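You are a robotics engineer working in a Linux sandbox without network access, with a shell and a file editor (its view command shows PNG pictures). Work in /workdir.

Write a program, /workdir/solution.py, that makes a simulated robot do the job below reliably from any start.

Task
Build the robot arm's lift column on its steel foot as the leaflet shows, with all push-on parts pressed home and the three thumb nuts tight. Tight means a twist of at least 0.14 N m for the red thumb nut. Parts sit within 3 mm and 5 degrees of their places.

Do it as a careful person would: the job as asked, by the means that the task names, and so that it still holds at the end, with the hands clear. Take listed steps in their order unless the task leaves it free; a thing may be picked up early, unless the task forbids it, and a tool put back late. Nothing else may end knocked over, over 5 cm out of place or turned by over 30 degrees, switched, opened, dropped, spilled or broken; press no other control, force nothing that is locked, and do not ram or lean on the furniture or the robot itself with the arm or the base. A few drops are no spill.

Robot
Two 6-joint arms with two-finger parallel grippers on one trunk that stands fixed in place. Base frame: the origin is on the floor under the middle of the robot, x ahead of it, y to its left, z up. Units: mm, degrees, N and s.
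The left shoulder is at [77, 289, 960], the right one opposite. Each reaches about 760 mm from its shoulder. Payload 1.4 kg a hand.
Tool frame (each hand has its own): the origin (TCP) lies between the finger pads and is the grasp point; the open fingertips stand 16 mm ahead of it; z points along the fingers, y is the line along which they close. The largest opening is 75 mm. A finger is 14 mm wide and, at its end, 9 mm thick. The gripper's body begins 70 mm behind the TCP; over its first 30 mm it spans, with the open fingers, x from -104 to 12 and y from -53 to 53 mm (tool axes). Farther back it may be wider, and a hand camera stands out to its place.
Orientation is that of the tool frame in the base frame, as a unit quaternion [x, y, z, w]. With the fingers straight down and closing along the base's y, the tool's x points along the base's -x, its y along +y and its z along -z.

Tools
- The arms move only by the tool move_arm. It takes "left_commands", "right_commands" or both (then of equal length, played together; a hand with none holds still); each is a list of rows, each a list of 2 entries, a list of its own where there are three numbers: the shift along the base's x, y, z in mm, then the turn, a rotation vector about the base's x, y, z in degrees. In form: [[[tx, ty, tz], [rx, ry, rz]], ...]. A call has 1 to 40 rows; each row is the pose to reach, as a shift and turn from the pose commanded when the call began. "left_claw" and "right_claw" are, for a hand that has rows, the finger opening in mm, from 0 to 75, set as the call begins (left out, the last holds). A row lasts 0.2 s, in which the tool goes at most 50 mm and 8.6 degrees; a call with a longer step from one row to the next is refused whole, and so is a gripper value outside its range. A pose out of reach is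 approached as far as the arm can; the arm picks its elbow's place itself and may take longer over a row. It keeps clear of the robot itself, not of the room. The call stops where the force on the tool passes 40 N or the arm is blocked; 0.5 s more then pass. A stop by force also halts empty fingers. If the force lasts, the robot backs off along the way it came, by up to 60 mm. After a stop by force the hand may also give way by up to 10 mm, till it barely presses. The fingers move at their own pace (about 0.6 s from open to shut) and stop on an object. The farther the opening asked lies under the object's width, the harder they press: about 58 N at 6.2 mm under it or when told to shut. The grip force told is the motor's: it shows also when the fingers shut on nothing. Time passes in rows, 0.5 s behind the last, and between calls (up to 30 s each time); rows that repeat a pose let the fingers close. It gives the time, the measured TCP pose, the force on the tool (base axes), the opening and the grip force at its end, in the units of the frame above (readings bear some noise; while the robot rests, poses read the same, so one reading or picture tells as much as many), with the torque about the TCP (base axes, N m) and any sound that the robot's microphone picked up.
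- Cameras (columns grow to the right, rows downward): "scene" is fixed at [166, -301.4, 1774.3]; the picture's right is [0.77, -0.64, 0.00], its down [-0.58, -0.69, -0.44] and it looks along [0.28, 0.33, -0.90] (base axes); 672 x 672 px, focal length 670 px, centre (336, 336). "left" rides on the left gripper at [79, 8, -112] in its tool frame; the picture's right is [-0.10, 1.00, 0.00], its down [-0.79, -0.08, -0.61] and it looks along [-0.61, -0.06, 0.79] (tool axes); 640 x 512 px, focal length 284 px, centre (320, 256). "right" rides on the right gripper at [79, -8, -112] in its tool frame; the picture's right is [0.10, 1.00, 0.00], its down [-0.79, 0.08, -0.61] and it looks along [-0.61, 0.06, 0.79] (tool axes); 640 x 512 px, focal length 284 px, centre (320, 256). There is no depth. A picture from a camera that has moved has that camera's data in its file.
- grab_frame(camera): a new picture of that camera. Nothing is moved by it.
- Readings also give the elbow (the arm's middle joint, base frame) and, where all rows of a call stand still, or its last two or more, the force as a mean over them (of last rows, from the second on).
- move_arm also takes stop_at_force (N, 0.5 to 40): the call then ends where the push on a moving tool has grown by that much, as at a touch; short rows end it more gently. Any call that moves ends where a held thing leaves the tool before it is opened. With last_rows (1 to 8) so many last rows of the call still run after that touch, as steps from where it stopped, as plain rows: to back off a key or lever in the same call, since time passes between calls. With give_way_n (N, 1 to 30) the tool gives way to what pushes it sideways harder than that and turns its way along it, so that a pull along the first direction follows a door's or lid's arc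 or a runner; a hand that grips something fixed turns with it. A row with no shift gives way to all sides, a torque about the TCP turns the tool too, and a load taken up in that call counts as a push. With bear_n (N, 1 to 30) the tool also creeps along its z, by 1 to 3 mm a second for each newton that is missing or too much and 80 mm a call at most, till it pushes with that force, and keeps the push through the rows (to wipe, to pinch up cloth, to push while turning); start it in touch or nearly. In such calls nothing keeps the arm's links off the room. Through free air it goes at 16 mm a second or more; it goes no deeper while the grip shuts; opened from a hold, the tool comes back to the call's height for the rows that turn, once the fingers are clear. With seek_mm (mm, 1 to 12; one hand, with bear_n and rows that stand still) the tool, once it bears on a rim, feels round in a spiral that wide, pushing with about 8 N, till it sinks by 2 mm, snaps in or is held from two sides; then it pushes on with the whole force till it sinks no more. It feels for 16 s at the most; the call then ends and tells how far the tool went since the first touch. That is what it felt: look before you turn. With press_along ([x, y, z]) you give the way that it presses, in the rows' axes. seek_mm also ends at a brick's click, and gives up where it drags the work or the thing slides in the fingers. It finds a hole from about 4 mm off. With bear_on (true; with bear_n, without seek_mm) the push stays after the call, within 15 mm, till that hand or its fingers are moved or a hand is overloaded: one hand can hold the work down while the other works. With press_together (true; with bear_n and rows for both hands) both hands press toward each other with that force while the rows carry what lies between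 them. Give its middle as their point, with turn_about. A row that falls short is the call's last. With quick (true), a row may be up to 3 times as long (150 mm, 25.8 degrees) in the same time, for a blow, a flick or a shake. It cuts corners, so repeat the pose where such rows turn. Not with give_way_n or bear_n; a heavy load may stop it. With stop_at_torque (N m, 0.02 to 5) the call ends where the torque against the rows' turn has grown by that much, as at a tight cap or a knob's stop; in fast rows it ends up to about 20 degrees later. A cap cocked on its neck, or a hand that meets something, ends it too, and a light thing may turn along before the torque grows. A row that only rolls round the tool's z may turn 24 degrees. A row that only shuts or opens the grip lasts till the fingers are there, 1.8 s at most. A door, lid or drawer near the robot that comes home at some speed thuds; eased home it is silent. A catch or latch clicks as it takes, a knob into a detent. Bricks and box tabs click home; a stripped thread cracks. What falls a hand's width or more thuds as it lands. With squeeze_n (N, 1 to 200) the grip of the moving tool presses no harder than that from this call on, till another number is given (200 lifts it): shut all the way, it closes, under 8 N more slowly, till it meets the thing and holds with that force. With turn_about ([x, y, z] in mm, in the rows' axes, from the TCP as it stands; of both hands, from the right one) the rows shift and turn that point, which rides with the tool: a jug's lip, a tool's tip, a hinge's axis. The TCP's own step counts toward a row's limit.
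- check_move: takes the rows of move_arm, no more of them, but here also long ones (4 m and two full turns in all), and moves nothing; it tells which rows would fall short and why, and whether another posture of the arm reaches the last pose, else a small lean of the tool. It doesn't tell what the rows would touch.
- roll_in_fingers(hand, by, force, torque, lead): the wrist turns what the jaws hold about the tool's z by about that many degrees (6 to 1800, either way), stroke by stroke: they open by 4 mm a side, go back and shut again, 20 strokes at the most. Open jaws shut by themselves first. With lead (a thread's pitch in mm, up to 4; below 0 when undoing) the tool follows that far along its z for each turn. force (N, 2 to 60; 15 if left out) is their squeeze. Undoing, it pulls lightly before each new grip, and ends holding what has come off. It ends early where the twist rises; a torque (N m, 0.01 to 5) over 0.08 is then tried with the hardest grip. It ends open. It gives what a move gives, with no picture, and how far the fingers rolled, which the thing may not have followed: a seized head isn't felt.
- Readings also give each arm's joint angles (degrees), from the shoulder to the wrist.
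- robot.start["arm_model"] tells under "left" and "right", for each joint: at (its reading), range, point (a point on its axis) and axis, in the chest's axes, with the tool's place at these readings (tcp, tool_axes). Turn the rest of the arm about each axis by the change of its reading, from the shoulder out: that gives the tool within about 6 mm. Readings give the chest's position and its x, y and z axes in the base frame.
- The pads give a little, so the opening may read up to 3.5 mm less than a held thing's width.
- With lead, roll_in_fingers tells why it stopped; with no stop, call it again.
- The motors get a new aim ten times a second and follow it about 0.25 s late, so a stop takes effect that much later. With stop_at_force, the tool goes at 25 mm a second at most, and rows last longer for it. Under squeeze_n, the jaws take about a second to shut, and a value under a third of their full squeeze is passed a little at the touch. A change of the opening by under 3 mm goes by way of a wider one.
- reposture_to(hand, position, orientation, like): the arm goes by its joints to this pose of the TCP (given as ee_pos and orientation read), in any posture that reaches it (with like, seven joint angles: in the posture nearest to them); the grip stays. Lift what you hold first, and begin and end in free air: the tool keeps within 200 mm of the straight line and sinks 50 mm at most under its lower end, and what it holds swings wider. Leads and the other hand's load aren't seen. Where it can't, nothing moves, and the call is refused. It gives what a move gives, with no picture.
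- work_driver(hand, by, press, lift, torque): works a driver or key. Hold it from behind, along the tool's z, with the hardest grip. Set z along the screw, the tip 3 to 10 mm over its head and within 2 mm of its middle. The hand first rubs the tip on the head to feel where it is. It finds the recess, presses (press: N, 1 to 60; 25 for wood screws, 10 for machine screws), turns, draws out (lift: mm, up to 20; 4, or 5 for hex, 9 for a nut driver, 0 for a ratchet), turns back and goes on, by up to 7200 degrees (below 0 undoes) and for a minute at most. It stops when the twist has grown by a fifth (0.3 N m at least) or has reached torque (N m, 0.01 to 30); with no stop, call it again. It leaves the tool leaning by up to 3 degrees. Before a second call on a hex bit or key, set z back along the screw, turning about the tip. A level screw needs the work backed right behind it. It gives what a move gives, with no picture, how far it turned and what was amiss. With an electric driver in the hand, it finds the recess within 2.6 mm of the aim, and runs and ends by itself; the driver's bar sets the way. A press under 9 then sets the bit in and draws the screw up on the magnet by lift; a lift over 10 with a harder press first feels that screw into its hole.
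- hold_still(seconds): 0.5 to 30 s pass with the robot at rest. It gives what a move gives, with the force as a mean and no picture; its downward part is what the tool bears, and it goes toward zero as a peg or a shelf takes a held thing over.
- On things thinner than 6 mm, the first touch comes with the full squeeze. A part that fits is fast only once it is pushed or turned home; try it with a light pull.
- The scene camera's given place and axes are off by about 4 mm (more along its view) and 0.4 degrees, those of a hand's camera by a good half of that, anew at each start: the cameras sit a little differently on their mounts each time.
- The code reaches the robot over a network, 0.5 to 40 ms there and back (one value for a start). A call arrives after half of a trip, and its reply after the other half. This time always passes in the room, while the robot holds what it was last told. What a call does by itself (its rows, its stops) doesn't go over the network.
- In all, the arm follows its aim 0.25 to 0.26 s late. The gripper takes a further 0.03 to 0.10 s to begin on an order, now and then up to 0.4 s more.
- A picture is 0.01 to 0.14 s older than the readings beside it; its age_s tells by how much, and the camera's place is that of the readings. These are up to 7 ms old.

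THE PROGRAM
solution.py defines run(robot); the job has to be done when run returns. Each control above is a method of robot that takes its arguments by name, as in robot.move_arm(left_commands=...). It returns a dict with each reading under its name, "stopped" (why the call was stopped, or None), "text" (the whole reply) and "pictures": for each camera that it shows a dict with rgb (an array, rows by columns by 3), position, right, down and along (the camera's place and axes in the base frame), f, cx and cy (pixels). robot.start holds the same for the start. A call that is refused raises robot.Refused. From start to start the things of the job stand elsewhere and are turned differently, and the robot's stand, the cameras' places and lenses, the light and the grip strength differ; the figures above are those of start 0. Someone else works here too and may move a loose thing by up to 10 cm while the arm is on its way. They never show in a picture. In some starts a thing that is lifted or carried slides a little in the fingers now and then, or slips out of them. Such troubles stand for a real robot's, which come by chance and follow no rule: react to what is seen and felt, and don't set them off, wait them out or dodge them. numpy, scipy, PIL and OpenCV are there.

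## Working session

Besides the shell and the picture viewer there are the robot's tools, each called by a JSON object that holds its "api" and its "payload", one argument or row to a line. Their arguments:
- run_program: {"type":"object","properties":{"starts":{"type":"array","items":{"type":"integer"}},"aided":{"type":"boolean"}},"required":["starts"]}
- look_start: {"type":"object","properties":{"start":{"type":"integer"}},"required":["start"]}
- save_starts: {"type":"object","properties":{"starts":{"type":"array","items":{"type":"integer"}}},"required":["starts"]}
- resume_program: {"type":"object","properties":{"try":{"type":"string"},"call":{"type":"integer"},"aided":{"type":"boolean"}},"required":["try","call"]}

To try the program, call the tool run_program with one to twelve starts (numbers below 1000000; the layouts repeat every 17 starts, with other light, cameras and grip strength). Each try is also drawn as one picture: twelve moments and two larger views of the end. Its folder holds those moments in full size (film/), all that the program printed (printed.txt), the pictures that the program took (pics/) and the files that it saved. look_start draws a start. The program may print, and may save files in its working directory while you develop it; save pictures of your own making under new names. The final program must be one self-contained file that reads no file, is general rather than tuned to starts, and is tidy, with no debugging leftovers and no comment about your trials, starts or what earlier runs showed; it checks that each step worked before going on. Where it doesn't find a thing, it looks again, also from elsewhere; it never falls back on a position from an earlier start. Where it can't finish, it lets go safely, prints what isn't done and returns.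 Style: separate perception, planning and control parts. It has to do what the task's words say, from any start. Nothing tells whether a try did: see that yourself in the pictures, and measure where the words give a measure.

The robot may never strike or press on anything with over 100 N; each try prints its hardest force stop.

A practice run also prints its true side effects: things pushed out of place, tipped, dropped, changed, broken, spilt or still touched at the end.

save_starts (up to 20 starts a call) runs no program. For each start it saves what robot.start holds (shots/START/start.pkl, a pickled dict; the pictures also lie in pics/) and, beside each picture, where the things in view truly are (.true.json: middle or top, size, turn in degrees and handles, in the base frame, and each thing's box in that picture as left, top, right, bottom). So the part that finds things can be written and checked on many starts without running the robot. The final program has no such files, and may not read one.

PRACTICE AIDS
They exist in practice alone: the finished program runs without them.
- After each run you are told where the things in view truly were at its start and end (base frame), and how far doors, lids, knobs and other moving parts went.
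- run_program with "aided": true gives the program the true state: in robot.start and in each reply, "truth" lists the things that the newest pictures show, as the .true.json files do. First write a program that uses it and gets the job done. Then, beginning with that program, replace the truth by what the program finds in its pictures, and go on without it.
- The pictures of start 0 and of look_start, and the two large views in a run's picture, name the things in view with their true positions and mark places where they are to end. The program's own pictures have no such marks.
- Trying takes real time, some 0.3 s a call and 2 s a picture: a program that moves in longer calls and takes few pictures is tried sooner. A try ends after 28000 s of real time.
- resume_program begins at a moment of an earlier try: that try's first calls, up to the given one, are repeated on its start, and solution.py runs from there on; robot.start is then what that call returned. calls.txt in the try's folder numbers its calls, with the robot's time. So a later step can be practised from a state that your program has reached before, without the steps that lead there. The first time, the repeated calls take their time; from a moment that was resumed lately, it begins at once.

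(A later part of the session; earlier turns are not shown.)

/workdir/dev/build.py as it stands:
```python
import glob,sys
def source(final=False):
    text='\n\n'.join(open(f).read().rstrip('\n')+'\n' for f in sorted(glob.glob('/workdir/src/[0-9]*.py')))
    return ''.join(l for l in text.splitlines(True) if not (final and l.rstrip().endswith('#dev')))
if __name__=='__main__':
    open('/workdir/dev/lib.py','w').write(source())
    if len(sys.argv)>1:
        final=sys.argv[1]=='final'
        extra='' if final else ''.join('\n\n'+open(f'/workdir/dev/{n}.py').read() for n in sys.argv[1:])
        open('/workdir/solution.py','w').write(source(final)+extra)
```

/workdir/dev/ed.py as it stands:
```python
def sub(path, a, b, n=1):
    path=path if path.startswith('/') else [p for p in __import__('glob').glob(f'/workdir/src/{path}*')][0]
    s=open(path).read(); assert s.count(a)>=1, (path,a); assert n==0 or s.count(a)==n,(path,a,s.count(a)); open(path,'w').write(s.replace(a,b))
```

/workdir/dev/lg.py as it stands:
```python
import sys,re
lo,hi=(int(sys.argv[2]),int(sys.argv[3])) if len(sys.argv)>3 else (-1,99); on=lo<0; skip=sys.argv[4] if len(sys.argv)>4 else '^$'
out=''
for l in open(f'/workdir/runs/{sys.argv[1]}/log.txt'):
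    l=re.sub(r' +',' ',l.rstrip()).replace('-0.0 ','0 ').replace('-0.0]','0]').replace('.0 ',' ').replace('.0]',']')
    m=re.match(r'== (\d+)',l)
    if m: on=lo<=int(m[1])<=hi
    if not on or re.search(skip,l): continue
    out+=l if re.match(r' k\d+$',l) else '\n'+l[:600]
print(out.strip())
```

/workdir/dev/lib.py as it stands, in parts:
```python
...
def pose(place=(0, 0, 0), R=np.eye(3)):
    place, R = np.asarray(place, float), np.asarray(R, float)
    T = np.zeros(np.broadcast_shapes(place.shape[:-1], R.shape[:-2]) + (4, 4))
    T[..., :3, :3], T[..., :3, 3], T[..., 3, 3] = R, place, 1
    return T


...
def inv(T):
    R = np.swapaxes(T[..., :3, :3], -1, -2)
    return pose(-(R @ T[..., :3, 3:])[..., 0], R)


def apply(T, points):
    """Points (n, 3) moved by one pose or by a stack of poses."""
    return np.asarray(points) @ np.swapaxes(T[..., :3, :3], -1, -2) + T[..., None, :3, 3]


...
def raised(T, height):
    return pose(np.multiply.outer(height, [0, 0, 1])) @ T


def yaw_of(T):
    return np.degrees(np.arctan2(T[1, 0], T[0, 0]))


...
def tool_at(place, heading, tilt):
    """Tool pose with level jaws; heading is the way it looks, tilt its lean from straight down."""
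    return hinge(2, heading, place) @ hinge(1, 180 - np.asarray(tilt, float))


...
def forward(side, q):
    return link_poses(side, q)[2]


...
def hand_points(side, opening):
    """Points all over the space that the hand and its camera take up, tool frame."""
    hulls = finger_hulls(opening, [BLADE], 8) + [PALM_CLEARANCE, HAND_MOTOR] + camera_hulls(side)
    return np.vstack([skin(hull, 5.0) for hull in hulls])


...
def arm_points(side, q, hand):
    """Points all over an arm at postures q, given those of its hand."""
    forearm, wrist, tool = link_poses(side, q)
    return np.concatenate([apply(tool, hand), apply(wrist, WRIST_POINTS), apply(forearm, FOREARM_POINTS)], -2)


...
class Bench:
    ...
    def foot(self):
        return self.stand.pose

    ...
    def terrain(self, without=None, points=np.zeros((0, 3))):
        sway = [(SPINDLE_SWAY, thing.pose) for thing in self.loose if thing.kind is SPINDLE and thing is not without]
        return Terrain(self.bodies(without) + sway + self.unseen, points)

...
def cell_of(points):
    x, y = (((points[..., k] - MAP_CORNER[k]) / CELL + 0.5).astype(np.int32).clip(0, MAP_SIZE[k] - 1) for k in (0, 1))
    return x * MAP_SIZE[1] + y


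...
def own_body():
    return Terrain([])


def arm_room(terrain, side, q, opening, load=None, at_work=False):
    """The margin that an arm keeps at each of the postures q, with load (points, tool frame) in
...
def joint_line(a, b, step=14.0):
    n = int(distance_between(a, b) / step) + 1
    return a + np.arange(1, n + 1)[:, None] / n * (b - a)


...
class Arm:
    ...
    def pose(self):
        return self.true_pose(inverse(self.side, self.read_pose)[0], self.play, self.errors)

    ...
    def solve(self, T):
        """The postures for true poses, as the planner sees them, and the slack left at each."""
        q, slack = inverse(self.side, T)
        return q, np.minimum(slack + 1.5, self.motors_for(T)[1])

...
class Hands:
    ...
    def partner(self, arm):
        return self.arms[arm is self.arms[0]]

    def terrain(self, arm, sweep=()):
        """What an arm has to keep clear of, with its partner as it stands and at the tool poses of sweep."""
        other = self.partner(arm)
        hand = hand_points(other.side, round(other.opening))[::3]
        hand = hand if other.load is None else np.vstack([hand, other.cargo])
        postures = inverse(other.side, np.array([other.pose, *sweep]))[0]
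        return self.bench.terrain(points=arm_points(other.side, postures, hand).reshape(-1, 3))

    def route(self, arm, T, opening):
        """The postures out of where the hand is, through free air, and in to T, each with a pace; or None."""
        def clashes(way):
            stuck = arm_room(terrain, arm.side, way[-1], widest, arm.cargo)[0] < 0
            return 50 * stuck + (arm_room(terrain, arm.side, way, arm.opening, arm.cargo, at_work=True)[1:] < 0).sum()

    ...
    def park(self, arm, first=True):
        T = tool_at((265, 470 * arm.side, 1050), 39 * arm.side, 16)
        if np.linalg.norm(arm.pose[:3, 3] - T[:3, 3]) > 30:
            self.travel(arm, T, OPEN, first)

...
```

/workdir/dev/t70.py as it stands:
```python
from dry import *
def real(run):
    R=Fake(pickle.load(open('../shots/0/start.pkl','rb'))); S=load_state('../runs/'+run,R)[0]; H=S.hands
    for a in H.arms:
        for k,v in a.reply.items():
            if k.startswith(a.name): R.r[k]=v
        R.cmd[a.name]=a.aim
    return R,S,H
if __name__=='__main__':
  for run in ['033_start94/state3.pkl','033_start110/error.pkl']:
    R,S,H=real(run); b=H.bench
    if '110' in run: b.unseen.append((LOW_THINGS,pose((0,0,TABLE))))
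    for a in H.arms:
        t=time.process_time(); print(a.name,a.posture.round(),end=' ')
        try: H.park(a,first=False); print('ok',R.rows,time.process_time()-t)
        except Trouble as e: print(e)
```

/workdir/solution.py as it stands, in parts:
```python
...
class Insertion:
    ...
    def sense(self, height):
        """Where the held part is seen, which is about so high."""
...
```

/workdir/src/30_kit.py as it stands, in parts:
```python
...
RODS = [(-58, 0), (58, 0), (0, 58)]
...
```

```bash
cd /workdir/dev; cat > t73.py <<'E'
from t70 import *
R,S,H=real('036_start112/state1.pkl'); a=H.arms[0]; b=H.bench
print('foot',b.foot[:3,3].round(1),yaw_of(b.foot), 'rods',apply(b.foot,[(*r,0) for r in RODS]).round(), 'opening',a.opening, 'ways_in', {k.name:len(v) for k,v in H.ways_in.items()})
ter=H.terrain(a)
def coll(q,op):
    P=arm_points(1,q[None],hand_points(1,round(op)))[0]
    hit=P[:,2]<ter.levels[0][cell_of(P)]
    T=forward(1,q)
    return hit.sum(), (P[hit].mean(0).round(), apply(inv(T),P[hit]).mean(0).round(), ter.levels[0][cell_of(P[hit])].max()) if hit.any() else None
for h in (0,10,20,40,60,90,120):
    q,s=a.solve(raised(a.pose,h)); print(h,s.round(1),coll(q,a.opening),arm_room(ter,1,q,a.opening,at_work=True),arm_room(own_body(),1,q,a.opening,at_work=True),coll(q,75))
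legs=H.route(a,tool_at((265,470,1050),39,16),75)
print([ (coll(q,a.opening)[0], int(arm_room(own_body(),1,q,a.opening)[0])) for q in legs[0][0]])
E
python t73.py; python lg.py 036_start112 0 30 | cut -c1-300
```

```text
foot [344.3   9.8 742. ] -89.65002813621707 rods [[344.  68. 742.]
 [345. -48. 742.]
 [402.  10. 742.]] opening 50.8 ways_in {'right': 1, 'left': 14}
0 29.1 (np.int64(567), (array([345., -27., 881.]), array([-58., -36., -32.]), np.float32(1060.987))) [-1] [6] (np.int64(629), (array([342., -33., 879.]), array([-54., -42., -33.]), np.float32(1082.4686)))
10 29.1 (np.int64(567), (array([345., -27., 891.]), array([-58., -36., -32.]), np.float32(1060.987))) [-1] [6] (np.int64(623), (array([342., -34., 889.]), array([-54., -43., -33.]), np.float32(1082.4686)))
20 29.1 (np.int64(567), (array([345., -27., 901.]), array([-58., -36., -32.]), np.float32(1060.987))) [-1] [6] (np.int64(616), (array([342., -35., 898.]), array([-54., -44., -32.]), np.float32(1082.4686)))
40 29.1 (np.int64(567), (array([345., -27., 921.]), array([-58., -36., -32.]), np.float32(1060.987))) [-1] [6] (np.int64(610), (array([342., -36., 918.]), array([-54., -45., -32.]), np.float32(1082.4686)))
60 29.1 (np.int64(567), (array([345., -27., 941.]), array([-58., -36., -32.]), np.float32(1060.987))) [-1] [6] (np.int64(603), (array([342., -38., 938.]), array([-54., -46., -32.]), np.float32(1082.4686)))
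90 29.2 (np.int64(565), (array([345., -28., 971.]), array([-58., -36., -32.]), np.float32(1060.987))) [-1] [9] (np.int64(601), (array([342., -38., 968.]), array([-54., -46., -32.]), np.float32(1082.4686)))
120 29.2 (np.int64(473), (array([345., -28., 992.]), array([-51., -36., -26.]), np.float32(1060.987))) [-1] [24] (np.int64(526), (array([343., -39., 991.]), array([-48., -47., -28.]), np.float32(1082.4686)))
[(np.int64(567), 6), (np.int64(555), 6), (np.int64(537), 6), (np.int64(520), 6), (np.int64(490), 4), (np.int64(472), 4), (np.int64(458), 4), (np.int64(438), 4), (np.int64(400), 2), (np.int64(375), 2), (np.int64(353), 2), (np.int64(305), 0), (np.int64(254), 0), (np.int64(218), 0), (np.int64(200), -1), (np.int64(181), -1), (np.int64(151), -1), (np.int64(119), -1), (np.int64(101), -1), (np.int64(65), -1), (np.int64(39), 0), (np.int64(31), 0), (np.int64(5), 2), (np.int64(2), 4), (np.int64(0), 6), (np.int64(0), 9), (np.int64(0), 9), (np.int64(0), 13), (np.int64(0), 18)]
== 0 stepper motor (0, 0, 8) call 41 t 100.4 cpu 59
 plan False left merit 17.7 tilt 8 grip (0,-7,24) 42 drop 0 stroke 0 slant () t 100.4 stepper motor
 pick fit 0.79 [0.5 0.2 0.4 0.6 0 -0.1] k1
 pick fit 0.80 [0.2 0.1 -0.3 0.2 -0.2 -0.1] k2
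 hold [0 1 0.2 1.9 0 0]
 shut c47 F [2.7 -0.8 0.1] w 41.3
 set down c51 d [-0.1 -0.7] F [0.7 -0.5 0.9] w 41.3 stopped in row 5 (left hand): the force on the too
 plan True left merit 23.6 tilt 56 grip (0,0,24) 42 drop 0 stroke 0 slant () t 148.6 stepper motor
 pick fit 0.68 [0.6 -0.2 0 0.3 0 0.1] k3
 pick fit 0.77 [-0.6 0 0.5 0.3 -0.3 -1.3] k4
 hold [0 0.8 0.4 0.5 0 0]
 shut c59 F [0.1 -0.9 1.2] w 41.5
 vantage 0.63 8
 anchor (0.59,0.86) [0.4 -0.4 -1.4] [0.8 0.5 0.1] held 0.70 [0.1 0.7 -0.3 -0.1 1.4 0.5] slid 0.70 [0.1 0.7 -0.3 -0.1 1.5 0.6] k5
 off [3.2 0.2 13.2 0.2 1 0.2] truth ([4 -0.5],[28 90],0,1)
 anchor (0.63,0.86) [0.8 0 -1.9] [0.9 0.6 0.1] held 0.60 [-0.2 0.2 0.2 0 -0.2 -0.3] slid 0.61 [-0.3 0.2 0.3 -0.1 -0.5 -0.2] k6
 off [1.7 0.1 0.2 1.8 -0.2 -0.5] truth ([1 -0.5],[16 77],0,1)
 anchor (0.59,0.84) [0.3 -0.2 -1.8] [0.9 0.3 0.1] held 0.59 [0 0.2 0.2 -0.1 -0.3 -0.6] slid 0.57 [0.5 0.3 -0.3 -0.1 1.3 -0.5] k7
 off [0.2 0.7 0.7 0.6 -0.1 -0.5] truth ([-0.1 0.5],[16 76],1,1)
 5:7 [0.4 0.1] -0.70 ; -2:0.8 [0.7 -0.2] -1.80 ; bear 10 at -0.8 c75 d [-1.3 0.1] F [2.1 -2.8 1.2] w 41.5
 anchor (0.60,0.85) [1.5 0.3 -1.4] [1.2 0.2 0] k8
 on column -0.30 [0.1 0.4 -0.9 -0.5 -0.1 0.4] 0.66 1.00 235
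 seen at -0.89 0.81 truth ([0 0.5],[0 60],0,0)
 foot 0.54 627 [0.5 -1.7 1.1 -0.5 -0.1 -0.3] ([348 10 838],-90.0,0)
== 1 limit switch (0, -52, 56) call 81 t 212.7 cpu 163
 plan True right merit 28.3 tilt 24 grip (0,0,13.5) 6.9 drop 0 stroke 0 slant () t 212.7 limit switch
 CUT row 3 (row 3: the arm would meet the robot's body; short by 7 mm and 0 degrees)
 CUT row 1 (row 1: the arm would meet the robot's body; short by 9 mm and 0 degrees)
 TROUBLE Trouble("the left arm was stopped: row 1 (row 1: the arm would meet the robot's body; short by 9 mm and 0 degrees)") fit_part:2555>pick:2464>park:1922>travel:1907
 plan True right merit 26.9 tilt 24 grip (5,0,13.5) 6.9 drop 0 stroke 0 slant () t 228.6 limit switch
 CUT row 1 (row 1: the arm would meet the robot's body; short by 8 mm and 0 degrees)
 CUT row 1 (row 1: the arm would meet the robot's body; short by 8 mm and 0 degrees)
 TROUBLE Trouble("the left arm was stopped: row 1 (row 1: the arm would meet the robot's body; short by 8 mm and 0 degrees)") fit_part:2555>pick:2464>park:1922>travel:1907
 plan True right merit 25.3 tilt 24 grip (0,0,13.5) 6.9 drop 0 stroke 0 slant () t 235.4 limit switch
 CUT row 1 (row 1: the arm would meet the robot's body; short by 8 mm and 0 degrees)
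 CUT row 1 (row 1: the arm would meet the robot's body; short by 8 mm and 0 degrees)
 TROUBLE Trouble("the left arm was stopped: row 1 (row 1: the arm would meet the robot's body; short by 8 mm and 0 degrees)") fit_part:2555>pick:2464>park:1922>travel:1907
 plan True right merit 23.9 tilt 24 grip (5,0,13.5) 6.9 drop 0 stroke 0 slant () t 242.2 limit switch
 CUT row 1 (row 1: the arm would meet the robot's body; short by 8 mm and 0 degrees)
 CUT row 1 (row 1: the arm would meet the robot's body; short by 7 mm and 0 degrees)
 TROUBLE Trouble("the left arm was stopped: row 1 (row 1: the arm would meet the robot's body; short by 7 mm and 0 degrees)") fit_part:2555>pick:2464>park:1922>travel:1907
 plan True right merit 22.3 tilt 24 grip (0,0,13.5) 6.9 drop 0 stroke 0 slant () t 249.3 limit switch
 CUT row 1 (row 1: the arm would meet the robot's body; short by 8 mm and 0 degrees)
 CUT row 1 (row 1: the arm would meet the robot's body; short by 8 mm and 0 degrees)
 TROUBLE Trouble("the left arm was stopped: row 1 (row 1: the arm would meet the robot's body; short by 8 mm and 0 degrees)") fit_part:2555>pick:2464>park:1922>travel:1907
 plan False right merit 21.3 tilt 8 grip (0,0,13.5) 6.9 drop 0 stroke 0 slant () t 259.3 limit switch
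 CUT row 1 (row 1: the arm would meet the robot's body; short by 8 mm and 0 degrees)
 CUT row 1 (row 1: the arm would meet the robot's body; short by 8 mm and 0 degrees)
 TROUBLE Trouble("the left arm was stopped: row 1 (row 1: the arm would meet the robot's body; short by 8 mm and 0 degrees)") fit_part:2555>pick:2464>park:1922>travel:1907
 plan True right merit 20.9 tilt 24 grip (5,0,13.5) 6.9 drop 0 stroke 0 slant () t 269.4 limit switch
 CUT row 1 (row 1: the arm would meet the robot's body; short by 8 mm and 0 degrees)
 CUT row 1 (row 1: the arm would meet the robot's body; short by 8 mm and 0 degrees)
 TROUBLE Trouble("the left arm was stopped: row 1 (row 1: the arm would meet the robot's body; short by 8 mm and 0 degrees)") fit_part:2555>pick:2464>park:1922>travel:1907
 plan True right merit 19.3 tilt 24 grip (0,0,13.5) 6.9 drop 0 stroke 0 slant () t 275.4 limit switch
 CUT row 1 (row 1: the arm would meet the robot's body; short by 8 mm and 0 degrees)
 CUT row 1 (row 1: the arm would meet the robot's body; short by 8 mm and 0 degrees)
 TROUBLE Trouble("the left arm was stopped: row 1 (row 1: the arm would meet the robot's body; short by 8 mm and 0 degrees)") fit_part:2555>pick:2464>park:1922>travel:1907
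 plan True right merit 17.9 tilt 24 grip (5,0,13.5) 6.9 drop 0 stroke 0 slant () t 281.2 limit switch
 CUT row 1 (row 1: the arm would meet the robot's body; short by 8 mm and 0 degrees)
 CUT row 1 (row 1: the arm would meet the robot's body; short by 8 mm and 0 degrees)
 TROUBLE Trouble("the left arm was stopped: row 1 (row 1: the arm would meet the robot's body; short by 8 mm and 0 degrees)") fit_part:2555>pick:2464>park:1922>travel:1907
 plan True right merit 16.9 tilt 16 grip (0,0,13.5) 19.4 drop 0 stroke 0 slant () t 288 limit switch
 CUT row 1 (row 1: the arm would meet the robot's body; short by 8 mm and 0 degrees)
 CUT row 1 (row 1: the arm would meet the robot's body; short by 8 mm and 0 degrees)
 TROUBLE Trouble("the left arm was stopped: row 1 (row 1: the arm would meet the robot's body; short by 8 mm and 0 degrees)") fit_part:2555>pick:2464>park:1922>travel:1907
 plan True right merit 16.3 tilt 24 grip (0,0,13.5) 6.9 drop 0 stroke 0 slant () t 294.3 limit switch
 CUT row 1 (row 1: the arm would meet the robot's body; short by 8 mm and 0 degrees)
 CUT row 1 (row 1: the arm would meet the robot's body; short by 8 mm and 0 degrees)
 TROUBLE Trouble("the left arm was stopped: row 1 (row 1: the arm would meet the robot's body; short by 8 mm and 0 degrees)") fit_part:2555>pick:2464>park:1922>travel:1907
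 plan True right merit 14.9 tilt 24 grip (5,0,13.5) 6.9 drop 0 stroke 0 slant () t 299.7 limit switch
 CUT row 1 (row 1: the arm would meet the robot's body; short by 8 mm and 0 degrees)
 CUT row 1 (row 1: the arm would meet the robot's body; short by 8 mm and 0 degrees)
 TROUBLE Trouble("the left arm was stopped: row 1 (row 1: the arm would meet the robot's body; short by 8 mm and 0 degrees)") fit_part:2555>pick:2464>park:1922>travel:1907
 plan True right merit 14.2 tilt 39 grip (5,0,13.5) 6.9 drop 0 stroke 0 slant () t 304.8 limit switch
 CUT row 1 (row 1: the arm would meet the robot's body; short by 8 mm and 0 degrees)
 CUT row 1 (row 1: the arm would meet the robot's body; short by 8 mm and 0 degrees)
 TROUBLE Trouble("the left arm was stopped: row 1 (row 1: the arm would meet the robot's body; short by 8 mm and 0 degrees)") fit_part:2555>pick:2464>park:1922>travel:1907
 plan True right merit 13.9 tilt 16 grip (0,0,13.5) 19.4 drop 0 stroke 0 slant () t 311.4 limit switch
 CUT row 1 (row 1: the arm would meet the robot's body; short by 8 mm and 0 degrees)
 CUT row 1 (row 1: the arm would meet the robot's body; short by 8 mm and 0 degrees)
 TROUBLE Trouble("the left arm was stopped: row 1 (row 1: the arm would meet the robot's body; short by 8 mm and 0 degrees)") fit_part:2555>pick:2464>park:1922>travel:1907
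ERR Failure("it failed time and again: the left arm was stopped: row 1 (row 1: the arm would meet the robot's body; short by 8 mm and 0 degrees)") run:2701>fit_part:2567 t 317.6
```

```bash
cd /workdir/dev; cat > e201.py <<'E'
from ed import sub
sub('75','''    def route(self, arm, T, opening):
        """The postures out of where the hand is, through free air, and in to T, each with a pace; or None."""
''','''    def route(self, arm, T, opening, choosy=False):
        """The postures out of where the hand is, through free air, and in to T, each with a pace; or None.
        Unless choosy, the least bad way out will do where the height maps show no free one."""
''')
sub('75','''        if arm in self.ways_in and clashes(out):
            out = min(out, np.vstack([joint_line(arm.posture, self.ways_in[arm][-1], 7), self.ways_in[arm][::-1]]), key=clashes)
''','''        if clashes(out):
            if choosy:
                return None
            way_in = self.ways_in.get(arm, out[:1])
            out = min(out, np.vstack([joint_line(arm.posture, way_in[-1], 7), way_in[::-1]]), key=clashes)
''')
sub('75','''            legs = self.route(arm, T, claw or arm.opening)
            if legs is None and first:
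                self.park(self.partner(arm), first=False)
''','''            legs = self.route(arm, T, claw or arm.opening, first)
            if legs is None and first:
                with suppress(Trouble):
                    self.park(self.partner(arm), first=False)
''')
E
python e201.py && python build.py && cat > t74.py <<'E'
from t70 import *
R,S,H=real('036_start112/state1.pkl'); a=H.arms[0]; b=H.bench
t=time.process_time()
H.park(a); print(time.process_time()-t, R.rows, [x.pose[:3,3].round() for x in H.arms])
E
python t74.py; sed -n 1,80p dry.py; (timeout 400 python dry.py 1-6 036_start112/state1.pkl > ../tmp/d1.txt 2>&1 &) ; timeout 400 python dry.py 2-7 036_start127/state2.pkl; cat ../tmp/d1.txt
```

```text
1.8268694859999999 48.5 [array([ 265.,  470., 1050.]), array([ 265., -470., 1050.])]
import lib,sys
from lib import *
src=open('devkit.py').read(); exec(src,lib.__dict__); from lib import *
verbose='-v' in sys.argv; notes=[]
class Fake:
    Refused=ValueError
    def __init__(s,start):
        s.start=start; s.r={k:v for k,v in start.items() if k not in('pictures','truth')}; s.r['stopped']=None; s.n=0; s.width=0; s.all=[]; s.truth=[]; s.rows=0; s.clock=0
        s.cmd={h:pose(start[h+'_ee_pos'],Rotation.from_quat(start[h+'_orientation']).as_matrix()) for h in SIDES}
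    def move_arm(s,**k):
        s.n+=1
        for h in SIDES:
            if h+'_commands' in k:
                R=np.array([[[0]*3]*2]+k[h+'_commands'],float); s.rows+=len(R)+1.5
                assert np.linalg.norm(np.diff(R[:,0],axis=0),axis=1).max()<=50,'long row'
                M=turn(R[:,1]); d=turn_vector(M[1:]@M[:-1].transpose(0,2,1)); assert np.linalg.norm(d,axis=1).max()<=(25 if k.get('quick') else 8.6),'wide row'
                T=s.cmd[h]; s.cmd[h]=T=pose(T[:3,3]+R[-1,0],M[-1]@T[:3,:3])
                s.r[h+'_ee_pos']=T[:3,3]; s.r[h+'_orientation']=Rotation.from_matrix(T[:3,:3]).as_quat()
                if h+'_claw' in k: s.r[h+'_grip_width']=k[h+'_claw'] or s.width
        return dict(s.r,stopped='torque' if 'stop_at_torque' in k else None)
def log(*a,end=''):
    if verbose: print(*map(fmt,a))
    if a[0]=='vantage' and a[1]<0.12: notes.append(f'v{a[1]:.2f}')
    if a[0]=='plan': notes.append(('' if a[1] else 'R')+f'{a[2][0]}{a[6]}'+(f' m{a[4]:.0f}' if a[4]<20 and a[1] else '')+(f' d{a[11]}' if a[11] else '')+(' SHAFT' if a[9]==4.6 else '')+(f' s{a[13]:.0f}' if a[13] else ''))
    if a[0]=='plan' and a[15]: notes.append(f'slant{a[15]}')
    if a[0]=='TROUBLE': notes.append(f'TR {a[1][8:40]} {a[2][14:]}')
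lib.log=log; lib.keep=lib.tell=lambda *a:0
Insertion.sense=lambda s,h:s.arm.pose@s.load.place; Insertion.inspect=lambda s:(0,1); Insertion.off=np.array([0,0,0,0,0,2.]); Insertion.views=lambda s,h:[Fake2(s.arm.pose)]; Fake2=namedtuple('V','tool')
Arm.look=lambda s:None; Fitter.look_closely=lambda s,a,t,T,r:Fit(T,1,1,0)
ScrewOn.passes=lambda s,g:(s.swing(-s.plan.stroke,3,step=8),True)[1]
Scout.gather=Scout.follow_foot=ScrewOn.centre=lambda *a,**k:None
PushOn.press=lambda s:setattr(s.arm,'sounds','snap')
pick0=Fitter.pick
def pick(s,plan,thing): plan.arm.robot.width=plan.grip.width-1; return pick0(s,plan,thing)
Fitter.pick=pick
def setup(s):
    if isinstance(s,str):
        d=pickle.load(open(f'../shots/0/start.pkl','rb')); R=Fake(d); S=load_state('../runs/'+s,R)[0]; H=S.hands; b=H.bench; H.ways_in=getattr(H,"ways_in",{})
        for a in H.arms: a.load=None; T=tool_at((265,470*a.side,1050),39*a.side,16); R.cmd[a.name]=a.aim=T; a.let_go(OPEN)
        for t in b.loose: t.seen=[]
        b.fixtures[0]=(LEAFLET,b.fixtures[0][1]); S.beyond=surroundings(b.mat,b.fixtures[0][1]); b.unseen=[S.beyond]
        return R,H,Fitter(H,S)
    d=pickle.load(open(f'../shots/{s}/start.pkl','rb')); R=Fake(d); arms=[Arm(R,h) for h in SIDES]
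    b=truth_bench(sum((json.load(open(f'../shots/{s}/pics/000_{c}.true.json'))['things'] for c in('scene','left','right')),[]))
    rng=np.random.default_rng(s)
    for k in ORDER:
        while sum(t.kind is k for t in b.loose)<len(k.seats):
            t=Thing(k,pose((*b.foot[:2,3],TABLE))); sp=b.free_spots(t); sp=sp[(sp[:,0]>240)&(sp[:,0]<b.mat[1,0]-150)]; t.pose=pose(sp[rng.integers(len(sp))]); b.loose.append(t)
    H=Hands(arms,b); return R,H,Fitter(H,Scout(H))
if __name__=='__main__':
  lo,hi=map(int,sys.argv[1].split('-'))
  for s in [int(a) if a.isdigit() else a for a in sys.argv[2:] if a!='-v']:
    R,H,F=setup(s); b=H.bench; t0=time.process_time(); print('S',s,end=': ')
    for i,(kind,seat) in enumerate([(k,x) for k in ORDER for x in k.seats][:hi]):
        notes.clear(); n=len(b.built)
        try:
            if i>=lo: F.fit_part(kind,seat)
        except (Trouble,Failure,AssertionError) as e:
            notes.append(f'ERR {e} @'+'>'.join(f.f_code.co_name for f,_ in traceback.walk_tb(e.__traceback__))[18:])
            frames=[f for f,_ in traceback.walk_tb(e.__traceback__)]
            for a in H.arms: a.load=None; T=tool_at((265,470*a.side,1050),39*a.side,16); R.cmd[a.name]=a.aim=T; a.let_go(OPEN)
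        if len(b.built)==n:
            b.built.append((kind.shape,pose(seat))); same=[t for t in b.loose if t.kind is kind]
            if len(same)>len(kind.seats)-1-kind.seats.index(seat): b.loose.remove(same[0])
        if i>=lo: print(kind.name.split()[-1][:4],*notes,end='; ',flush=True)
    print('| calls',R.n,'t',round(R.rows*0.2),'cpu',round(time.process_time()-t0),flush=True)
S 036_start127/state2.pkl: coup Rr32 r-15; spin l39; stop l24 d60; stop l-21 v0.08; stop Rr0 l-26; | calls 104 t 208 cpu 56
S 036_start112/state1.pkl: swit r24; coup r-15; spin r16; stop l-21; stop r16 d60; | calls 73 t 142 cpu 33
```

```bash
cd /workdir; ls runs/036_start112 | head -30; sed -n 1,12p runs/036_start112/calls.txt | cut -c1-400; cd dev; cat > e202.py <<'E'
from ed import sub
sub('88','''                troubles.append(trouble)
''','''                print(f"Trouble with the {kind.name}: {trouble}.")
                troubles.append(trouble)
''')
E
python e202.py; python build.py final; wc ../solution.py; grep -nE "\b(log|tell|keep|truth_of|truth_foot|where)\(" ../solution.py | grep -v "np\.\(log\|where\)"; python -m pyflakes ../solution.py; awk 'length>130' ../solution.py | wc -l; free -m; df -h /workdir | tail -1
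```

```text
calls.txt
error.pkl
film
film.png
k001_pick.pkl
k002_pick.pkl
k003_pick.pkl
k004_pick.pkl
k005_sense.pkl
k006_sense.pkl
k007_sense.pkl
k008_done.pkl
log.txt
pics
printed.txt
solution.py
state0.pkl
state1.pkl
1 3.8 s move_arm
2 5.7 s move_arm
3 5.7 s grab_frame
4 8.0 s move_arm
5 8.0 s grab_frame
6 10.2 s move_arm
7 10.2 s grab_frame
8 12.7 s move_arm
9 12.7 s grab_frame
10 15.2 s move_arm
11 15.2 s grab_frame
12 19.4 s move_arm
  2589  15935 128478 ../solution.py
0
               total        used        free      shared  buff/cache   available
Mem:            3987         377        3364          13         494        3609
Swap:              0           0           0
/dev/vda        252G   11G   71G  13% /
python3.13: No module named pyflakes
```

```bash
cd /workdir/dev; cat exp11.py; cat devkit.py | cut -c1-220; cat ../src/00_head.py
```

```text
def run(robot):
    sys.stdout=open('log.txt','w',buffering=1); robot=Spy(robot)
    import os,glob
    no=os.getcwd().split('start')[-1]; cfg=json.load(open('/workdir/dev/cfg.json')); cfg=cfg.get(no,cfg); i=-1
    try:
        if cfg.get('state'):
            S,robot.n=load_state(cfg['state'],robot)[:2]; H=S.hands
            for a in H.arms: a.reply=robot.start if 'left_ee_pos' in robot.start else a.reply; a.sounds=''
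        else:
            H=Hands([Arm(robot,h) for h in SIDES],Bench()); S=Scout(H); S.survey()
            if robot.all: report(truth_bench(robot.all),H.bench.loose,H.bench.stand)
            else: print(len(H.bench.loose),'found')
        F=Fitter(H,S); STEPS=[(k,s) for k in ORDER for s in k.seats]
        for i in cfg['list'] if 'list' in cfg else range(*cfg['steps']):
            kind,seat=STEPS[i]; save_state(f'state{i}.pkl',(S,robot.n)); print('==',i,kind.name,seat,'call',robot.n,'t',robot.clock,'cpu',round(time.process_time()))
            F.fit_part(kind,seat)
            for v in S.views: v.fade()
            if robot.clock>cfg.get('until',9999): break
        for a in H.arms: H.park(a)
        save_state(f'state{i+1}.pkl',(S,robot.n)); print('== 99 end call',robot.n,'t',robot.clock)
    except Exception as e:
        print('ERR',repr(e)[:200],where(e),'t',robot.clock)
        for v in S.views: v.fade()
        save_state('error.pkl',(S,robot.n))
import sys, pickle, time, traceback, json
np.set_printoptions(precision=2,suppress=True,linewidth=190)
LEAF=Shape(prisms=[box(t*0.5,200,-215,215,0,t*0.866+12) for t in range(0,300,12)])
class Spy:
    def __init__(s,robot):
        s.robot=robot; s.start=robot.start; s.Refused=robot.Refused; s.n=0; s.clock=0; s.truth=robot.start.get('truth',[]); s.all=list(s.truth)
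    def __getattr__(s,name):
        def call(**kw):
            s.n+=1; r=getattr(s.robot,name)(**kw); s.clock=r.get('clock',s.clock); s.last=r; s.truth=r.get('truth',s.truth); s.all+=r.get('truth',[]) if name=='grab_frame' else []
            return r
        return call
def truth_pose(t,oy=0): return hinge(2,t.get('yaw',0),(*t['centre'][:2],TABLE))@pose([0,oy,0])
def azimuth(side,p): return np.degrees(np.arctan2(p[1]-300*side,p[0]-60))
def draw(view,items,scale=3,crop=None,color=(255,0,255)):
    x0,y0,x1,y1=crop or (0,0,view.rgb.shape[1],view.rgb.shape[0])
    im=cv2.resize(view.rgb[y0:y1,x0:x1],None,fx=scale,fy=scale,interpolation=cv2.INTER_CUBIC)
    for i,(sh,T) in enumerate(items):
        _,uv,_=view.outline(alone(sh),T,[(a,b,0) for a,b in items[:i]+items[i+1:]])
        for u in uv: cv2.circle(im,(int(round(((u[0]-x0+.5)*scale-.5)*8)),int(round(((u[1]-y0+.5)*scale-.5)*8))),5,color if i==0 else (0,255,255),-1,cv2.LINE_AA,3)
    return im
def around(view,p,half):
    u=np.round(view.project(np.array([p],float))[0]).astype(int); h,w=view.rgb.shape[:2]
    x=int(np.clip(u[0]-half,0,w-2*half)); y=int(np.clip(u[1]-half,0,h-2*half)); return (x,y,x+2*half,y+2*half)
NAMES={'stepper motor':(MOTOR,3.5),'orange carriage':(CARRIAGE,-7),'white top plate':(PLATE,-29),'blue micro servo':(SERVO,0),'limit switch module':(SWITCH,0),'red-sealed ball bearing':(BEARING,0),
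 'black bump stop':(STOP,0),'blue shaft coupler':(COUPLER,0),'yellow pinion':(PINION,0),'flanged rod bearing':(BUSH,0),'threaded spindle':(SPINDLE,0),'purple hand wheel':(WHEEL,0),'red thumb nut':(NUT,0)}
KINDS={k.name:k for k in [STAND]+ORDER+[f for k in ORDER for f in k.fallen]}
def truth_add(b,truth):
    for t in truth:
        if t['name'] in NAMES:
            k,oy=NAMES[t['name']]; T=raised(truth_pose(t,oy),4*(k is SPINDLE))
            if t['foot_top_z'][0]<750 and np.linalg.norm(T[:2,3]-b.foot[:2,3])>70 and not any(x.kind is k and np.linalg.norm(x.pose[:2,3]-T[:2,3])<10 for x in b.loose): b.loose.append(Thing(k,T))
def truth_bench(truth,b=None):
    tr={t['name']:t for t in truth}; b=b or Bench(); b.stand=Thing(STAND,truth_pose(tr['column foot'],-5)); b.built=alone(FOOT); sp=tr['threaded spindle']['centre']
    b.unseen=[(LEAF,pose([sp[0]+66,sp[1]+60,TABLE])),(CUP,pose([sp[0],sp[1],TABLE])),(Shape(prisms=[box(0,900,-790,sp[1]-400,0,235)]),pose([0,0,TABLE]))]
    truth_add(b,truth); b.mat=np.array([[-290,-269],[250,379]])+sp[:2]; return b
import io
class Pk(pickle.Pickler):
    def persistent_id(s,o):
        if isinstance(o,Spy): return ('robot',)
        if isinstance(o,type) and o.__module__==Spy.__module__: return ('class',o.__name__)
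        if isinstance(o,Kind): return ('kind',o.name)
        if isinstance(o,Shape):
            for k in KINDS.values():
                if k.shape is o: return ('shape',k.name)
            if o is FOOT: return ('foot',)
def save_state(path,obj):
    with open(path,'wb') as f: Pk(f).dump(obj)
def load_state(path,robot=None):
    class U(pickle.Unpickler):
        def persistent_load(s,p): return globals()[p[1]] if p[0]=='class' else robot if p[0]=='robot' else FOOT if p[0]=='foot' else KINDS[p[1]] if p[0]=='kind' else KINDS[p[1]].shape
    return U(open(path,'rb')).load()
def freeze(v):
    return dict(rgb=v.rgb,f=v.focal,centre=v.centre,camera=v.camera,tool=v.tool,opening=v.opening,side=v.arm.side)
def thaw(d):
    v=View(dict(rgb=d['rgb'],f=d['f'],cx=d['centre'][0]+.5,cy=d['centre'][1]+.5),d['camera'],[(hand_shape(d['opening']),d['tool'],1.2)]); v.tool=d['tool']; v.side=d['side']; v.opening=d['opening']; return v
def report(b,T,stand,every=False):
    G=stand.pose@inv(b.foot); out=[]; tr=[(x.kind,G@x.pose) for x in b.loose]; ds=[]
    for t in T:
        d=[(np.linalg.norm(P[:2,3]-t.pose[:2,3]),wrap(yaw_of(P)-yaw_of(t.pose),360/max(k.symmetry,1))*bool(k.symmetry)) for k,P in tr if k is t.kind]
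        d=min(d) if d else (-1,0); other=[k.name[:6] for k,P in tr if k is not t.kind and np.linalg.norm(P[:2,3]-t.pose[:2,3])<15]
        o=f'{t.kind.name[:4]} {t.quality*100:.0f}'+(f' {d[0]:.0f}' if 0<=d[0]<15 else ' ?' if t.kind in (NUT,WHEEL) and not other else f' FALSE{other}{t.pose[:2,3].round()}')+(f'/{d[1]:.0f}' if abs(d[1])>4 else '')
        if every or t.quality<SURE or 'F' in o or '/' in o: out.append(o)
        if 0<=d[0]<15: ds.append(d[0])
    print('  ',len(T),'; '.join(out),'| err',np.round(np.percentile(ds or [0],(50,100)),1))
    m=[(k.name,P[:2,3].round().tolist()) for k,P in tr if not any(t.kind is k and np.linalg.norm(P[:2,3]-t.pose[:2,3])<15 for t in T)]
    if m: print('   missed:',m)
KEPT=0
def keep(tag,views,items):
    global KEPT
    KEPT+=1
    pickle.dump(dict(tag=tag,views=[freeze(v) for v in views],items=[(n,T) for n,T in items]),open(f'k{KEPT:03d}_{tag}.pkl','wb')); print(f'  k{KEPT}')
def fmt(x):
    if isinstance(x,(float,np.floating)): return f'{x:.2f}' if abs(x)<2 else f'{x:.1f}'
    if isinstance(x,np.ndarray): return '['+' '.join(f'{v:.1f}' for v in x.ravel())+']'
    if isinstance(x,(tuple,list)): return '('+','.join(map(fmt,x))+')'
    return str(x)
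def log(*a,end='\n'): print(' ',*map(fmt,a),end=end)
def tell(arm,tag='',T=None):
    log(tag,f'c{arm.robot.n}',*([] if T is None else ['d',(arm.pose-T)[:2,3]]),'F',arm.reading('contact_force'),'w',arm.opening,str(arm.reply['stopped'] or '')[:50],arm.sounds)
def truth_of(b,robot,kind,goal):
    out=[]; F=[t for t in robot.all if t['name']=='column foot']
    if not F: return out
    foot=truth_pose(F[-1],-5); seat=inv(b.foot)@goal
    for t in robot.truth:
        if t['name'] in NAMES and NAMES[t['name']][0] is kind and np.linalg.norm(np.array(t['centre'][:2])-foot[:2,3])<85:
            out.append((apply(inv(foot),[truth_pose(t,NAMES[t['name']][1])[:3,3]])[0][:2]-seat[:2,3],np.array(t['foot_top_z'])-TABLE-seat[2,3],round(wrap(t['yaw']-F[-1]['yaw'],180))*bool(kind.symmetry),t['tilt']))
    return sorted(out,key=lambda o:np.linalg.norm(o[0]))[0] if out else ()
def where(e): return '>'.join(f'{f.f_code.co_name}:{n}' for f,n in traceback.walk_tb(e.__traceback__))
def truth_foot(robot):
    F=[t for t in robot.truth if t['name']=='column foot']
    return (np.array(F[0]['centre']),F[0]['yaw'],F[0]['tilt']) if F else ()
"""Builds the lift column on its steel foot, in the order of the leaflet.

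The file has six parts: geometry, models (of the robot and of the kit), perception, planning,
control, and the job that ties them together. Units are mm, degrees and N; poses are 4 x 4
matrices in the robot's base frame unless a comment says otherwise.
"""
from collections import namedtuple
from contextlib import suppress
from dataclasses import dataclass, field
from functools import cached_property, lru_cache
from itertools import product

import cv2
import numpy as np
from scipy.optimize import linear_sum_assignment
from scipy.spatial import ConvexHull
from scipy.spatial.transform import Rotation
```

```bash
cd /workdir; grep -h "^== 1[78]\|^== 99" runs/036_start1{00,15}/log.txt runs/033_start9[14]/log.txt; grep -n "fade" src/*; cat src/80_survey.py; ls -la --time-style=full-iso runs/036_start100/{state0.pkl,state18.pkl,solution.py,film.png} runs/033_start91/{state0.pkl,state18.pkl,solution.py,film.png}
```

```text
== 17 thumb nut (-58, 0, 185) call 705 t 1815.3 cpu 360
== 18 hand wheel (0, 0, 200) call 783 t 2059.1 cpu 372
== 99 end call 813 t 2141.6
== 17 thumb nut (-58, 0, 185) call 667 t 1830.6 cpu 386
== 18 hand wheel (0, 0, 200) call 727 t 2042.2 cpu 396
== 99 end call 760 t 2129.8
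== 17 thumb nut (-58, 0, 185) call 615 t 1182.5 cpu 242
== 18 hand wheel (0, 0, 200) call 694 t 1371.1 cpu 260
== 99 end call 720 t 1418.7
== 17 thumb nut (-58, 0, 185) call 661 t 1396.0 cpu 366
== 18 hand wheel (0, 0, 200) call 715 t 1548.9 cpu 374
== 99 end call 743 t 1596.8
src/40_view.py:58:    def fade(self):
src/80_survey.py:160:            view.fade()
# ======================================================================================
# Control: looking round
# ======================================================================================

OVERVIEW = [(400, 60), (330, 290), (600, 260), (600, 40), (330, -70)]
FOOT_VIEWS = [(45, 45, 280, 12, -15), (20, 25, 260, 12, 10), (-20, 25, 260, 5, -10), (-45, 45, 280, 12, 15), (80, 55, 290, 0, 0)]


class Scout:
    """Finds out where things are, and keeps the arms calibrated by them."""

    def __init__(self, hands):
        self.hands, self.bench, self.views = hands, hands.bench, []

    def look_from(self, arm, T):
        self.hands.park(self.hands.partner(arm))
        self.hands.travel(arm, T, OPEN)
        return arm.look()

    def look_at(self, target, swing=0, nearest=190, arms=None):
        """A view of target by the nearer empty hand that can give one, or None."""
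        for arm in arms or sorted(self.hands.arms, key=lambda arm: -arm.side * target[1]):
            T = overlook(self.bench.terrain(), arm, np.array(target), nearest, swing)
            if T is not None and not arm.load:
                with suppress(Trouble):
                    return self.look_from(arm, T)
        return None

    def note(self, view, angle=3, reach=9, without=None):
        """Takes the sightings of the foot and of the known things from a view, and calibrates anew."""
        bench = self.bench
        result = match_foot(view, bench.foot, angle, bench.built)
        if result.quality > 0.5 and result.edges > 250:
            sight(view, bench.stand, result.pose)
        for thing in bench.loose:
            others = bench.blockers(thing)
            if thing is not without and view.coarseness(thing.pose) < 1.6 and showing([view], thing.kind, thing.pose, others):
                result = locate(view, thing.kind, thing.pose, reach, 4, others)
                if result.quality > 0.62:
                    sight(view, thing, result.pose)
        self.views.append(view)

    def calibrate(self):
        calibrate(self.hands.arms, self.views)

    def find_foot(self):
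        """Takes an overview from high up, and looks on till two views agree on where the foot stands."""
        views, spotted = [], []
        for swing in (0, 35, -35):
            fresh = [self.look_at((x, y * arm.side, TABLE), swing, arms=[arm]) for arm in self.hands.arms for x, y in OVERVIEW]
            views += filter(None, fresh)
            mat = find_mat(views)
            for T in (T for T in (spot_foot(view, mat) for view in filter(None, fresh)) if T is not None):
                log("spotted", T[:2, 3], yaw_of(T))  #dev
                if any(np.linalg.norm(gap(T, other) * [1, 1, 0, 0, 0, 3]) < 70 for other in spotted):
                    self.bench.stand, self.bench.built = Thing(STAND, T), alone(FOOT)
                    return views
                spotted.append(T)
        raise Trouble("the foot can't be found")

    def survey(self):
        bench = self.bench
        overview = self.find_foot()
        for view in overview:
            self.note(view, 8)
        self.calibrate()
        self.map_surroundings(overview)
        wanted = {kind: len(kind.seats) for kind in ORDER}
        doubtful = self.adopt(detect(overview, wanted, bench.bodies(), bench.mat), SURE)
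        self.keep_clear(doubtful, wanted)
        views = list(overview)
        for arm in self.hands.arms[::-1]:
            terrain, bearing = bench.terrain(), bearing_from(arm, bench.foot[:3, 3])
            for swing, *more in FOOT_VIEWS:
                T = viewpoint(arm, bench.foot[:3, 3] + [0, 0, 90], bearing + swing, *more)
                q, slack = arm.solve(T)
                if slack > 4 and arm_room(terrain, arm.side, q, OPEN)[0] > ROOMY:
                    with suppress(Trouble):
                        views.append(self.look_from(arm, T))
                        self.note(views[-1], 4, 14)
            self.calibrate()
        self.map_surroundings(overview)
        self.gather(wanted, views, doubtful)
        bench.fixtures += [(CUP, raised(thing.pose, -SPINDLE.rest)) for thing in bench.loose if thing.kind is SPINDLE]

    def follow_foot(self):
        """Makes sure where the foot stands, for work on the column may shift it."""
        bench, steps = self.bench, []
        for look in [arm.look for arm in self.hands.arms] + [lambda: self.look_at(bench.foot[:3, 3])]:
            view = look()
            result = view and refit_foot(view, bench)
            if result: log("foot", result.quality, result.edges, gap(bench.foot, result.pose), truth_foot(view.arm.robot))  #dev
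            if result and result.quality > 0.45 and result.edges > 250:
                steps.append(gap(bench.foot, result.pose) * [1, 1, 0, 0, 0, 1])
                if np.linalg.norm(steps[-1] * [1, 1, 0, 0, 0, 2]) < 3.5:
                    return
            if len(steps) == 2:
                break
        if steps:
            bench.stand = Thing(STAND, nudge(bench.foot, np.mean(steps, 0)))
            log("FOOT MOVED", np.mean(steps, 0))  #dev

    def map_surroundings(self, views):
        self.bench.mat, leaflet = find_mat(views), find_leaflet(views)
        self.beyond = surroundings(self.bench.mat, leaflet)
        self.bench.fixtures, self.bench.unseen = [(LEAFLET, leaflet)], [self.beyond]

    def missing(self, wanted):
        counts = {kind: count - sum(thing.kind.part is kind for thing in self.bench.loose) for kind, count in wanted.items()}
        return {kind: count for kind, count in counts.items() if count > 0}

    def adopt(self, things, least):
        """Takes the things of at least this quality as known, and returns the others."""
        for thing in (thing for thing in things if thing.quality >= least):
            self.bench.loose.append(thing)
            for view, T in thing.seen:
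                sight(view, thing, T)
        self.calibrate()
        return [thing for thing in things if thing.quality < least]

    def keep_clear(self, doubtful, wanted):
        """Makes the arms keep clear of whatever may be one of the things that aren't known yet."""
        missing, table = self.missing(wanted), pose((0, 0, TABLE))
        self.bench.unseen = [self.beyond] + [(thing.kind.shape, thing.pose) for thing in doubtful]
        self.bench.unseen += [(LOW_THINGS, table)] * bool(missing)
        if SPINDLE in missing and not any(thing.kind is SPINDLE for thing in doubtful):
            self.bench.unseen.append((LOW_THINGS, raised(table, 90)))

    def gather(self, wanted, views, doubtful=(), hints=(), dropped=False):
        """Looks on, from near and from several sides, till so many loose things of each kind are known.
        hints are the places where things were lost; what has dropped may lie in any way."""
        bench = self.bench
        for attempt, (swing, least) in enumerate(((0, 0.72), (45, 0.62), (-45, 0.55), (0, LIKELY if hints else 0.5))):
            missing = self.missing(wanted)
            if not missing:
                break
            self.keep_clear(doubtful, wanted)
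            targets = [*hints, *(thing.pose for thing in doubtful)]
            allowed = open_ground(bench.bodies() + [(thing.kind.shape, thing.pose) for thing in doubtful], bench.mat)
            for kind, count in missing.items():
                if views and sum(thing.kind.part is kind and thing.quality > 0.58 for thing in doubtful) < count:
                    targets += colour_peaks(views, kind, count + 1, allowed)
            if attempt > bool(hints) + any(thing.quality > 0.55 for thing in doubtful if hints):
                targets += bench.blind_spots(views, 1.5 if attempt == 1 + bool(hints) else 1.0)
            fresh = []
            for T in sorted(targets, key=lambda T: T[1, 3]):
                if not any(view.coarseness(T) < 0.95 for view in showing(fresh, BUSH, T, bench.blockers())):
                    fresh += filter(None, [self.look_at(T[:3, 3], swing)])
            for view in fresh:
                self.note(view, 3, 12)
            self.calibrate()
            views += fresh
            if dropped or (hints and attempt > 1):
                finds = detect_fallen(views, *missing, hints, bench.bodies(), bench.mat)
                doubtful = self.adopt(finds, least if attempt else 1)
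            else:
                doubtful = self.adopt(detect(views, missing, bench.bodies(), bench.mat), min(least, 0.58) if hints else least)
        self.bench.unseen = [self.beyond]
        for view in views:
            view.fade()
-rw-r--r-- 1 agent agent 1126229 1970-01-01 00:00:00.000000000 +0000 runs/033_start91/film.png
-rw-r--r-- 1 agent agent  135338 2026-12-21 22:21:31.403485859 +0000 runs/033_start91/solution.py
-rw-r--r-- 1 agent agent  475799 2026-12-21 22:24:56.812764714 +0000 runs/033_start91/state0.pkl
-rw-r--r-- 1 agent agent  481039 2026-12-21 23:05:13.308847997 +0000 runs/033_start91/state18.pkl
-rw-r--r-- 1 agent agent 1252345 1970-01-01 00:00:00.000000000 +0000 runs/036_start100/film.png
-rw-r--r-- 1 agent agent  137917 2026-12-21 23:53:26.356947704 +0000 runs/036_start100/solution.py
-rw-r--r-- 1 agent agent  550299 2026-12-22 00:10:58.876983979 +0000 runs/036_start100/state0.pkl
-rw-r--r-- 1 agent agent  553512 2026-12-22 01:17:04.609120655 +0000 runs/036_start100/state18.pkl
```

```bash
cd /workdir/dev; cat > chk.py <<'E'
import dis,builtins,types,ast,re
src=open('../solution.py').read(); g={'__name__':'solution'}
import sys; m=types.ModuleType('solution'); sys.modules['solution']=m; code=compile(src,'solution.py','exec'); exec(code,m.__dict__); g=m.__dict__
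def walk(c):
    yield c
    for k in c.co_consts:
        if isinstance(k,types.CodeType): yield from walk(k)
for c in walk(code):
    for i in dis.get_instructions(c):
        if i.opname=='LOAD_GLOBAL' and i.argval not in g and not hasattr(builtins,i.argval): print('UNDEFINED',c.co_name,i.argval)
tree=ast.parse(src); words=re.findall(r'\w+',src)
from collections import Counter; n=Counter(words)
for node in ast.walk(tree):
    if isinstance(node,(ast.FunctionDef,ast.ClassDef)) and n[node.name]<2 and not node.name.startswith('__'): print('UNUSED',node.name)
    if isinstance(node,ast.Name) and isinstance(node.ctx,ast.Store) and n[node.id]<2: print('UNUSED VAR',node.id,node.lineno)
    if isinstance(node,ast.FunctionDef):
        st={x.id for x in ast.walk(node) if isinstance(x,ast.Name) and isinstance(x.ctx,ast.Store)}|{a.arg for a in node.args.args}
        ld={x.id for x in ast.walk(node) if isinstance(x,ast.Name) and isinstance(x.ctx,ast.Load)}
        if st-ld-{'_','self'}: print('unused local',node.name,st-ld-{'_','self'})
E
python chk.py; grep -n "truth\|#dev\|quality\b.*anchor\|anchor\.quality" ../solution.py
```

```text
unused local align {'attempt'}
unused local is_home {'sureness'}
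```

```bash
cd /workdir/dev; python - <<'E'
from ed import sub
sub('85','''        for attempt in range(4):
            seen = self.sense(height)''','''        for _ in range(4):
            seen = self.sense(height)''')
E
python build.py final; python chk.py; cp ../solution.py ../tmp/final_037.py; cp -r ../src ../tmp/src_037
```

```text
unused local is_home {'sureness'}
```

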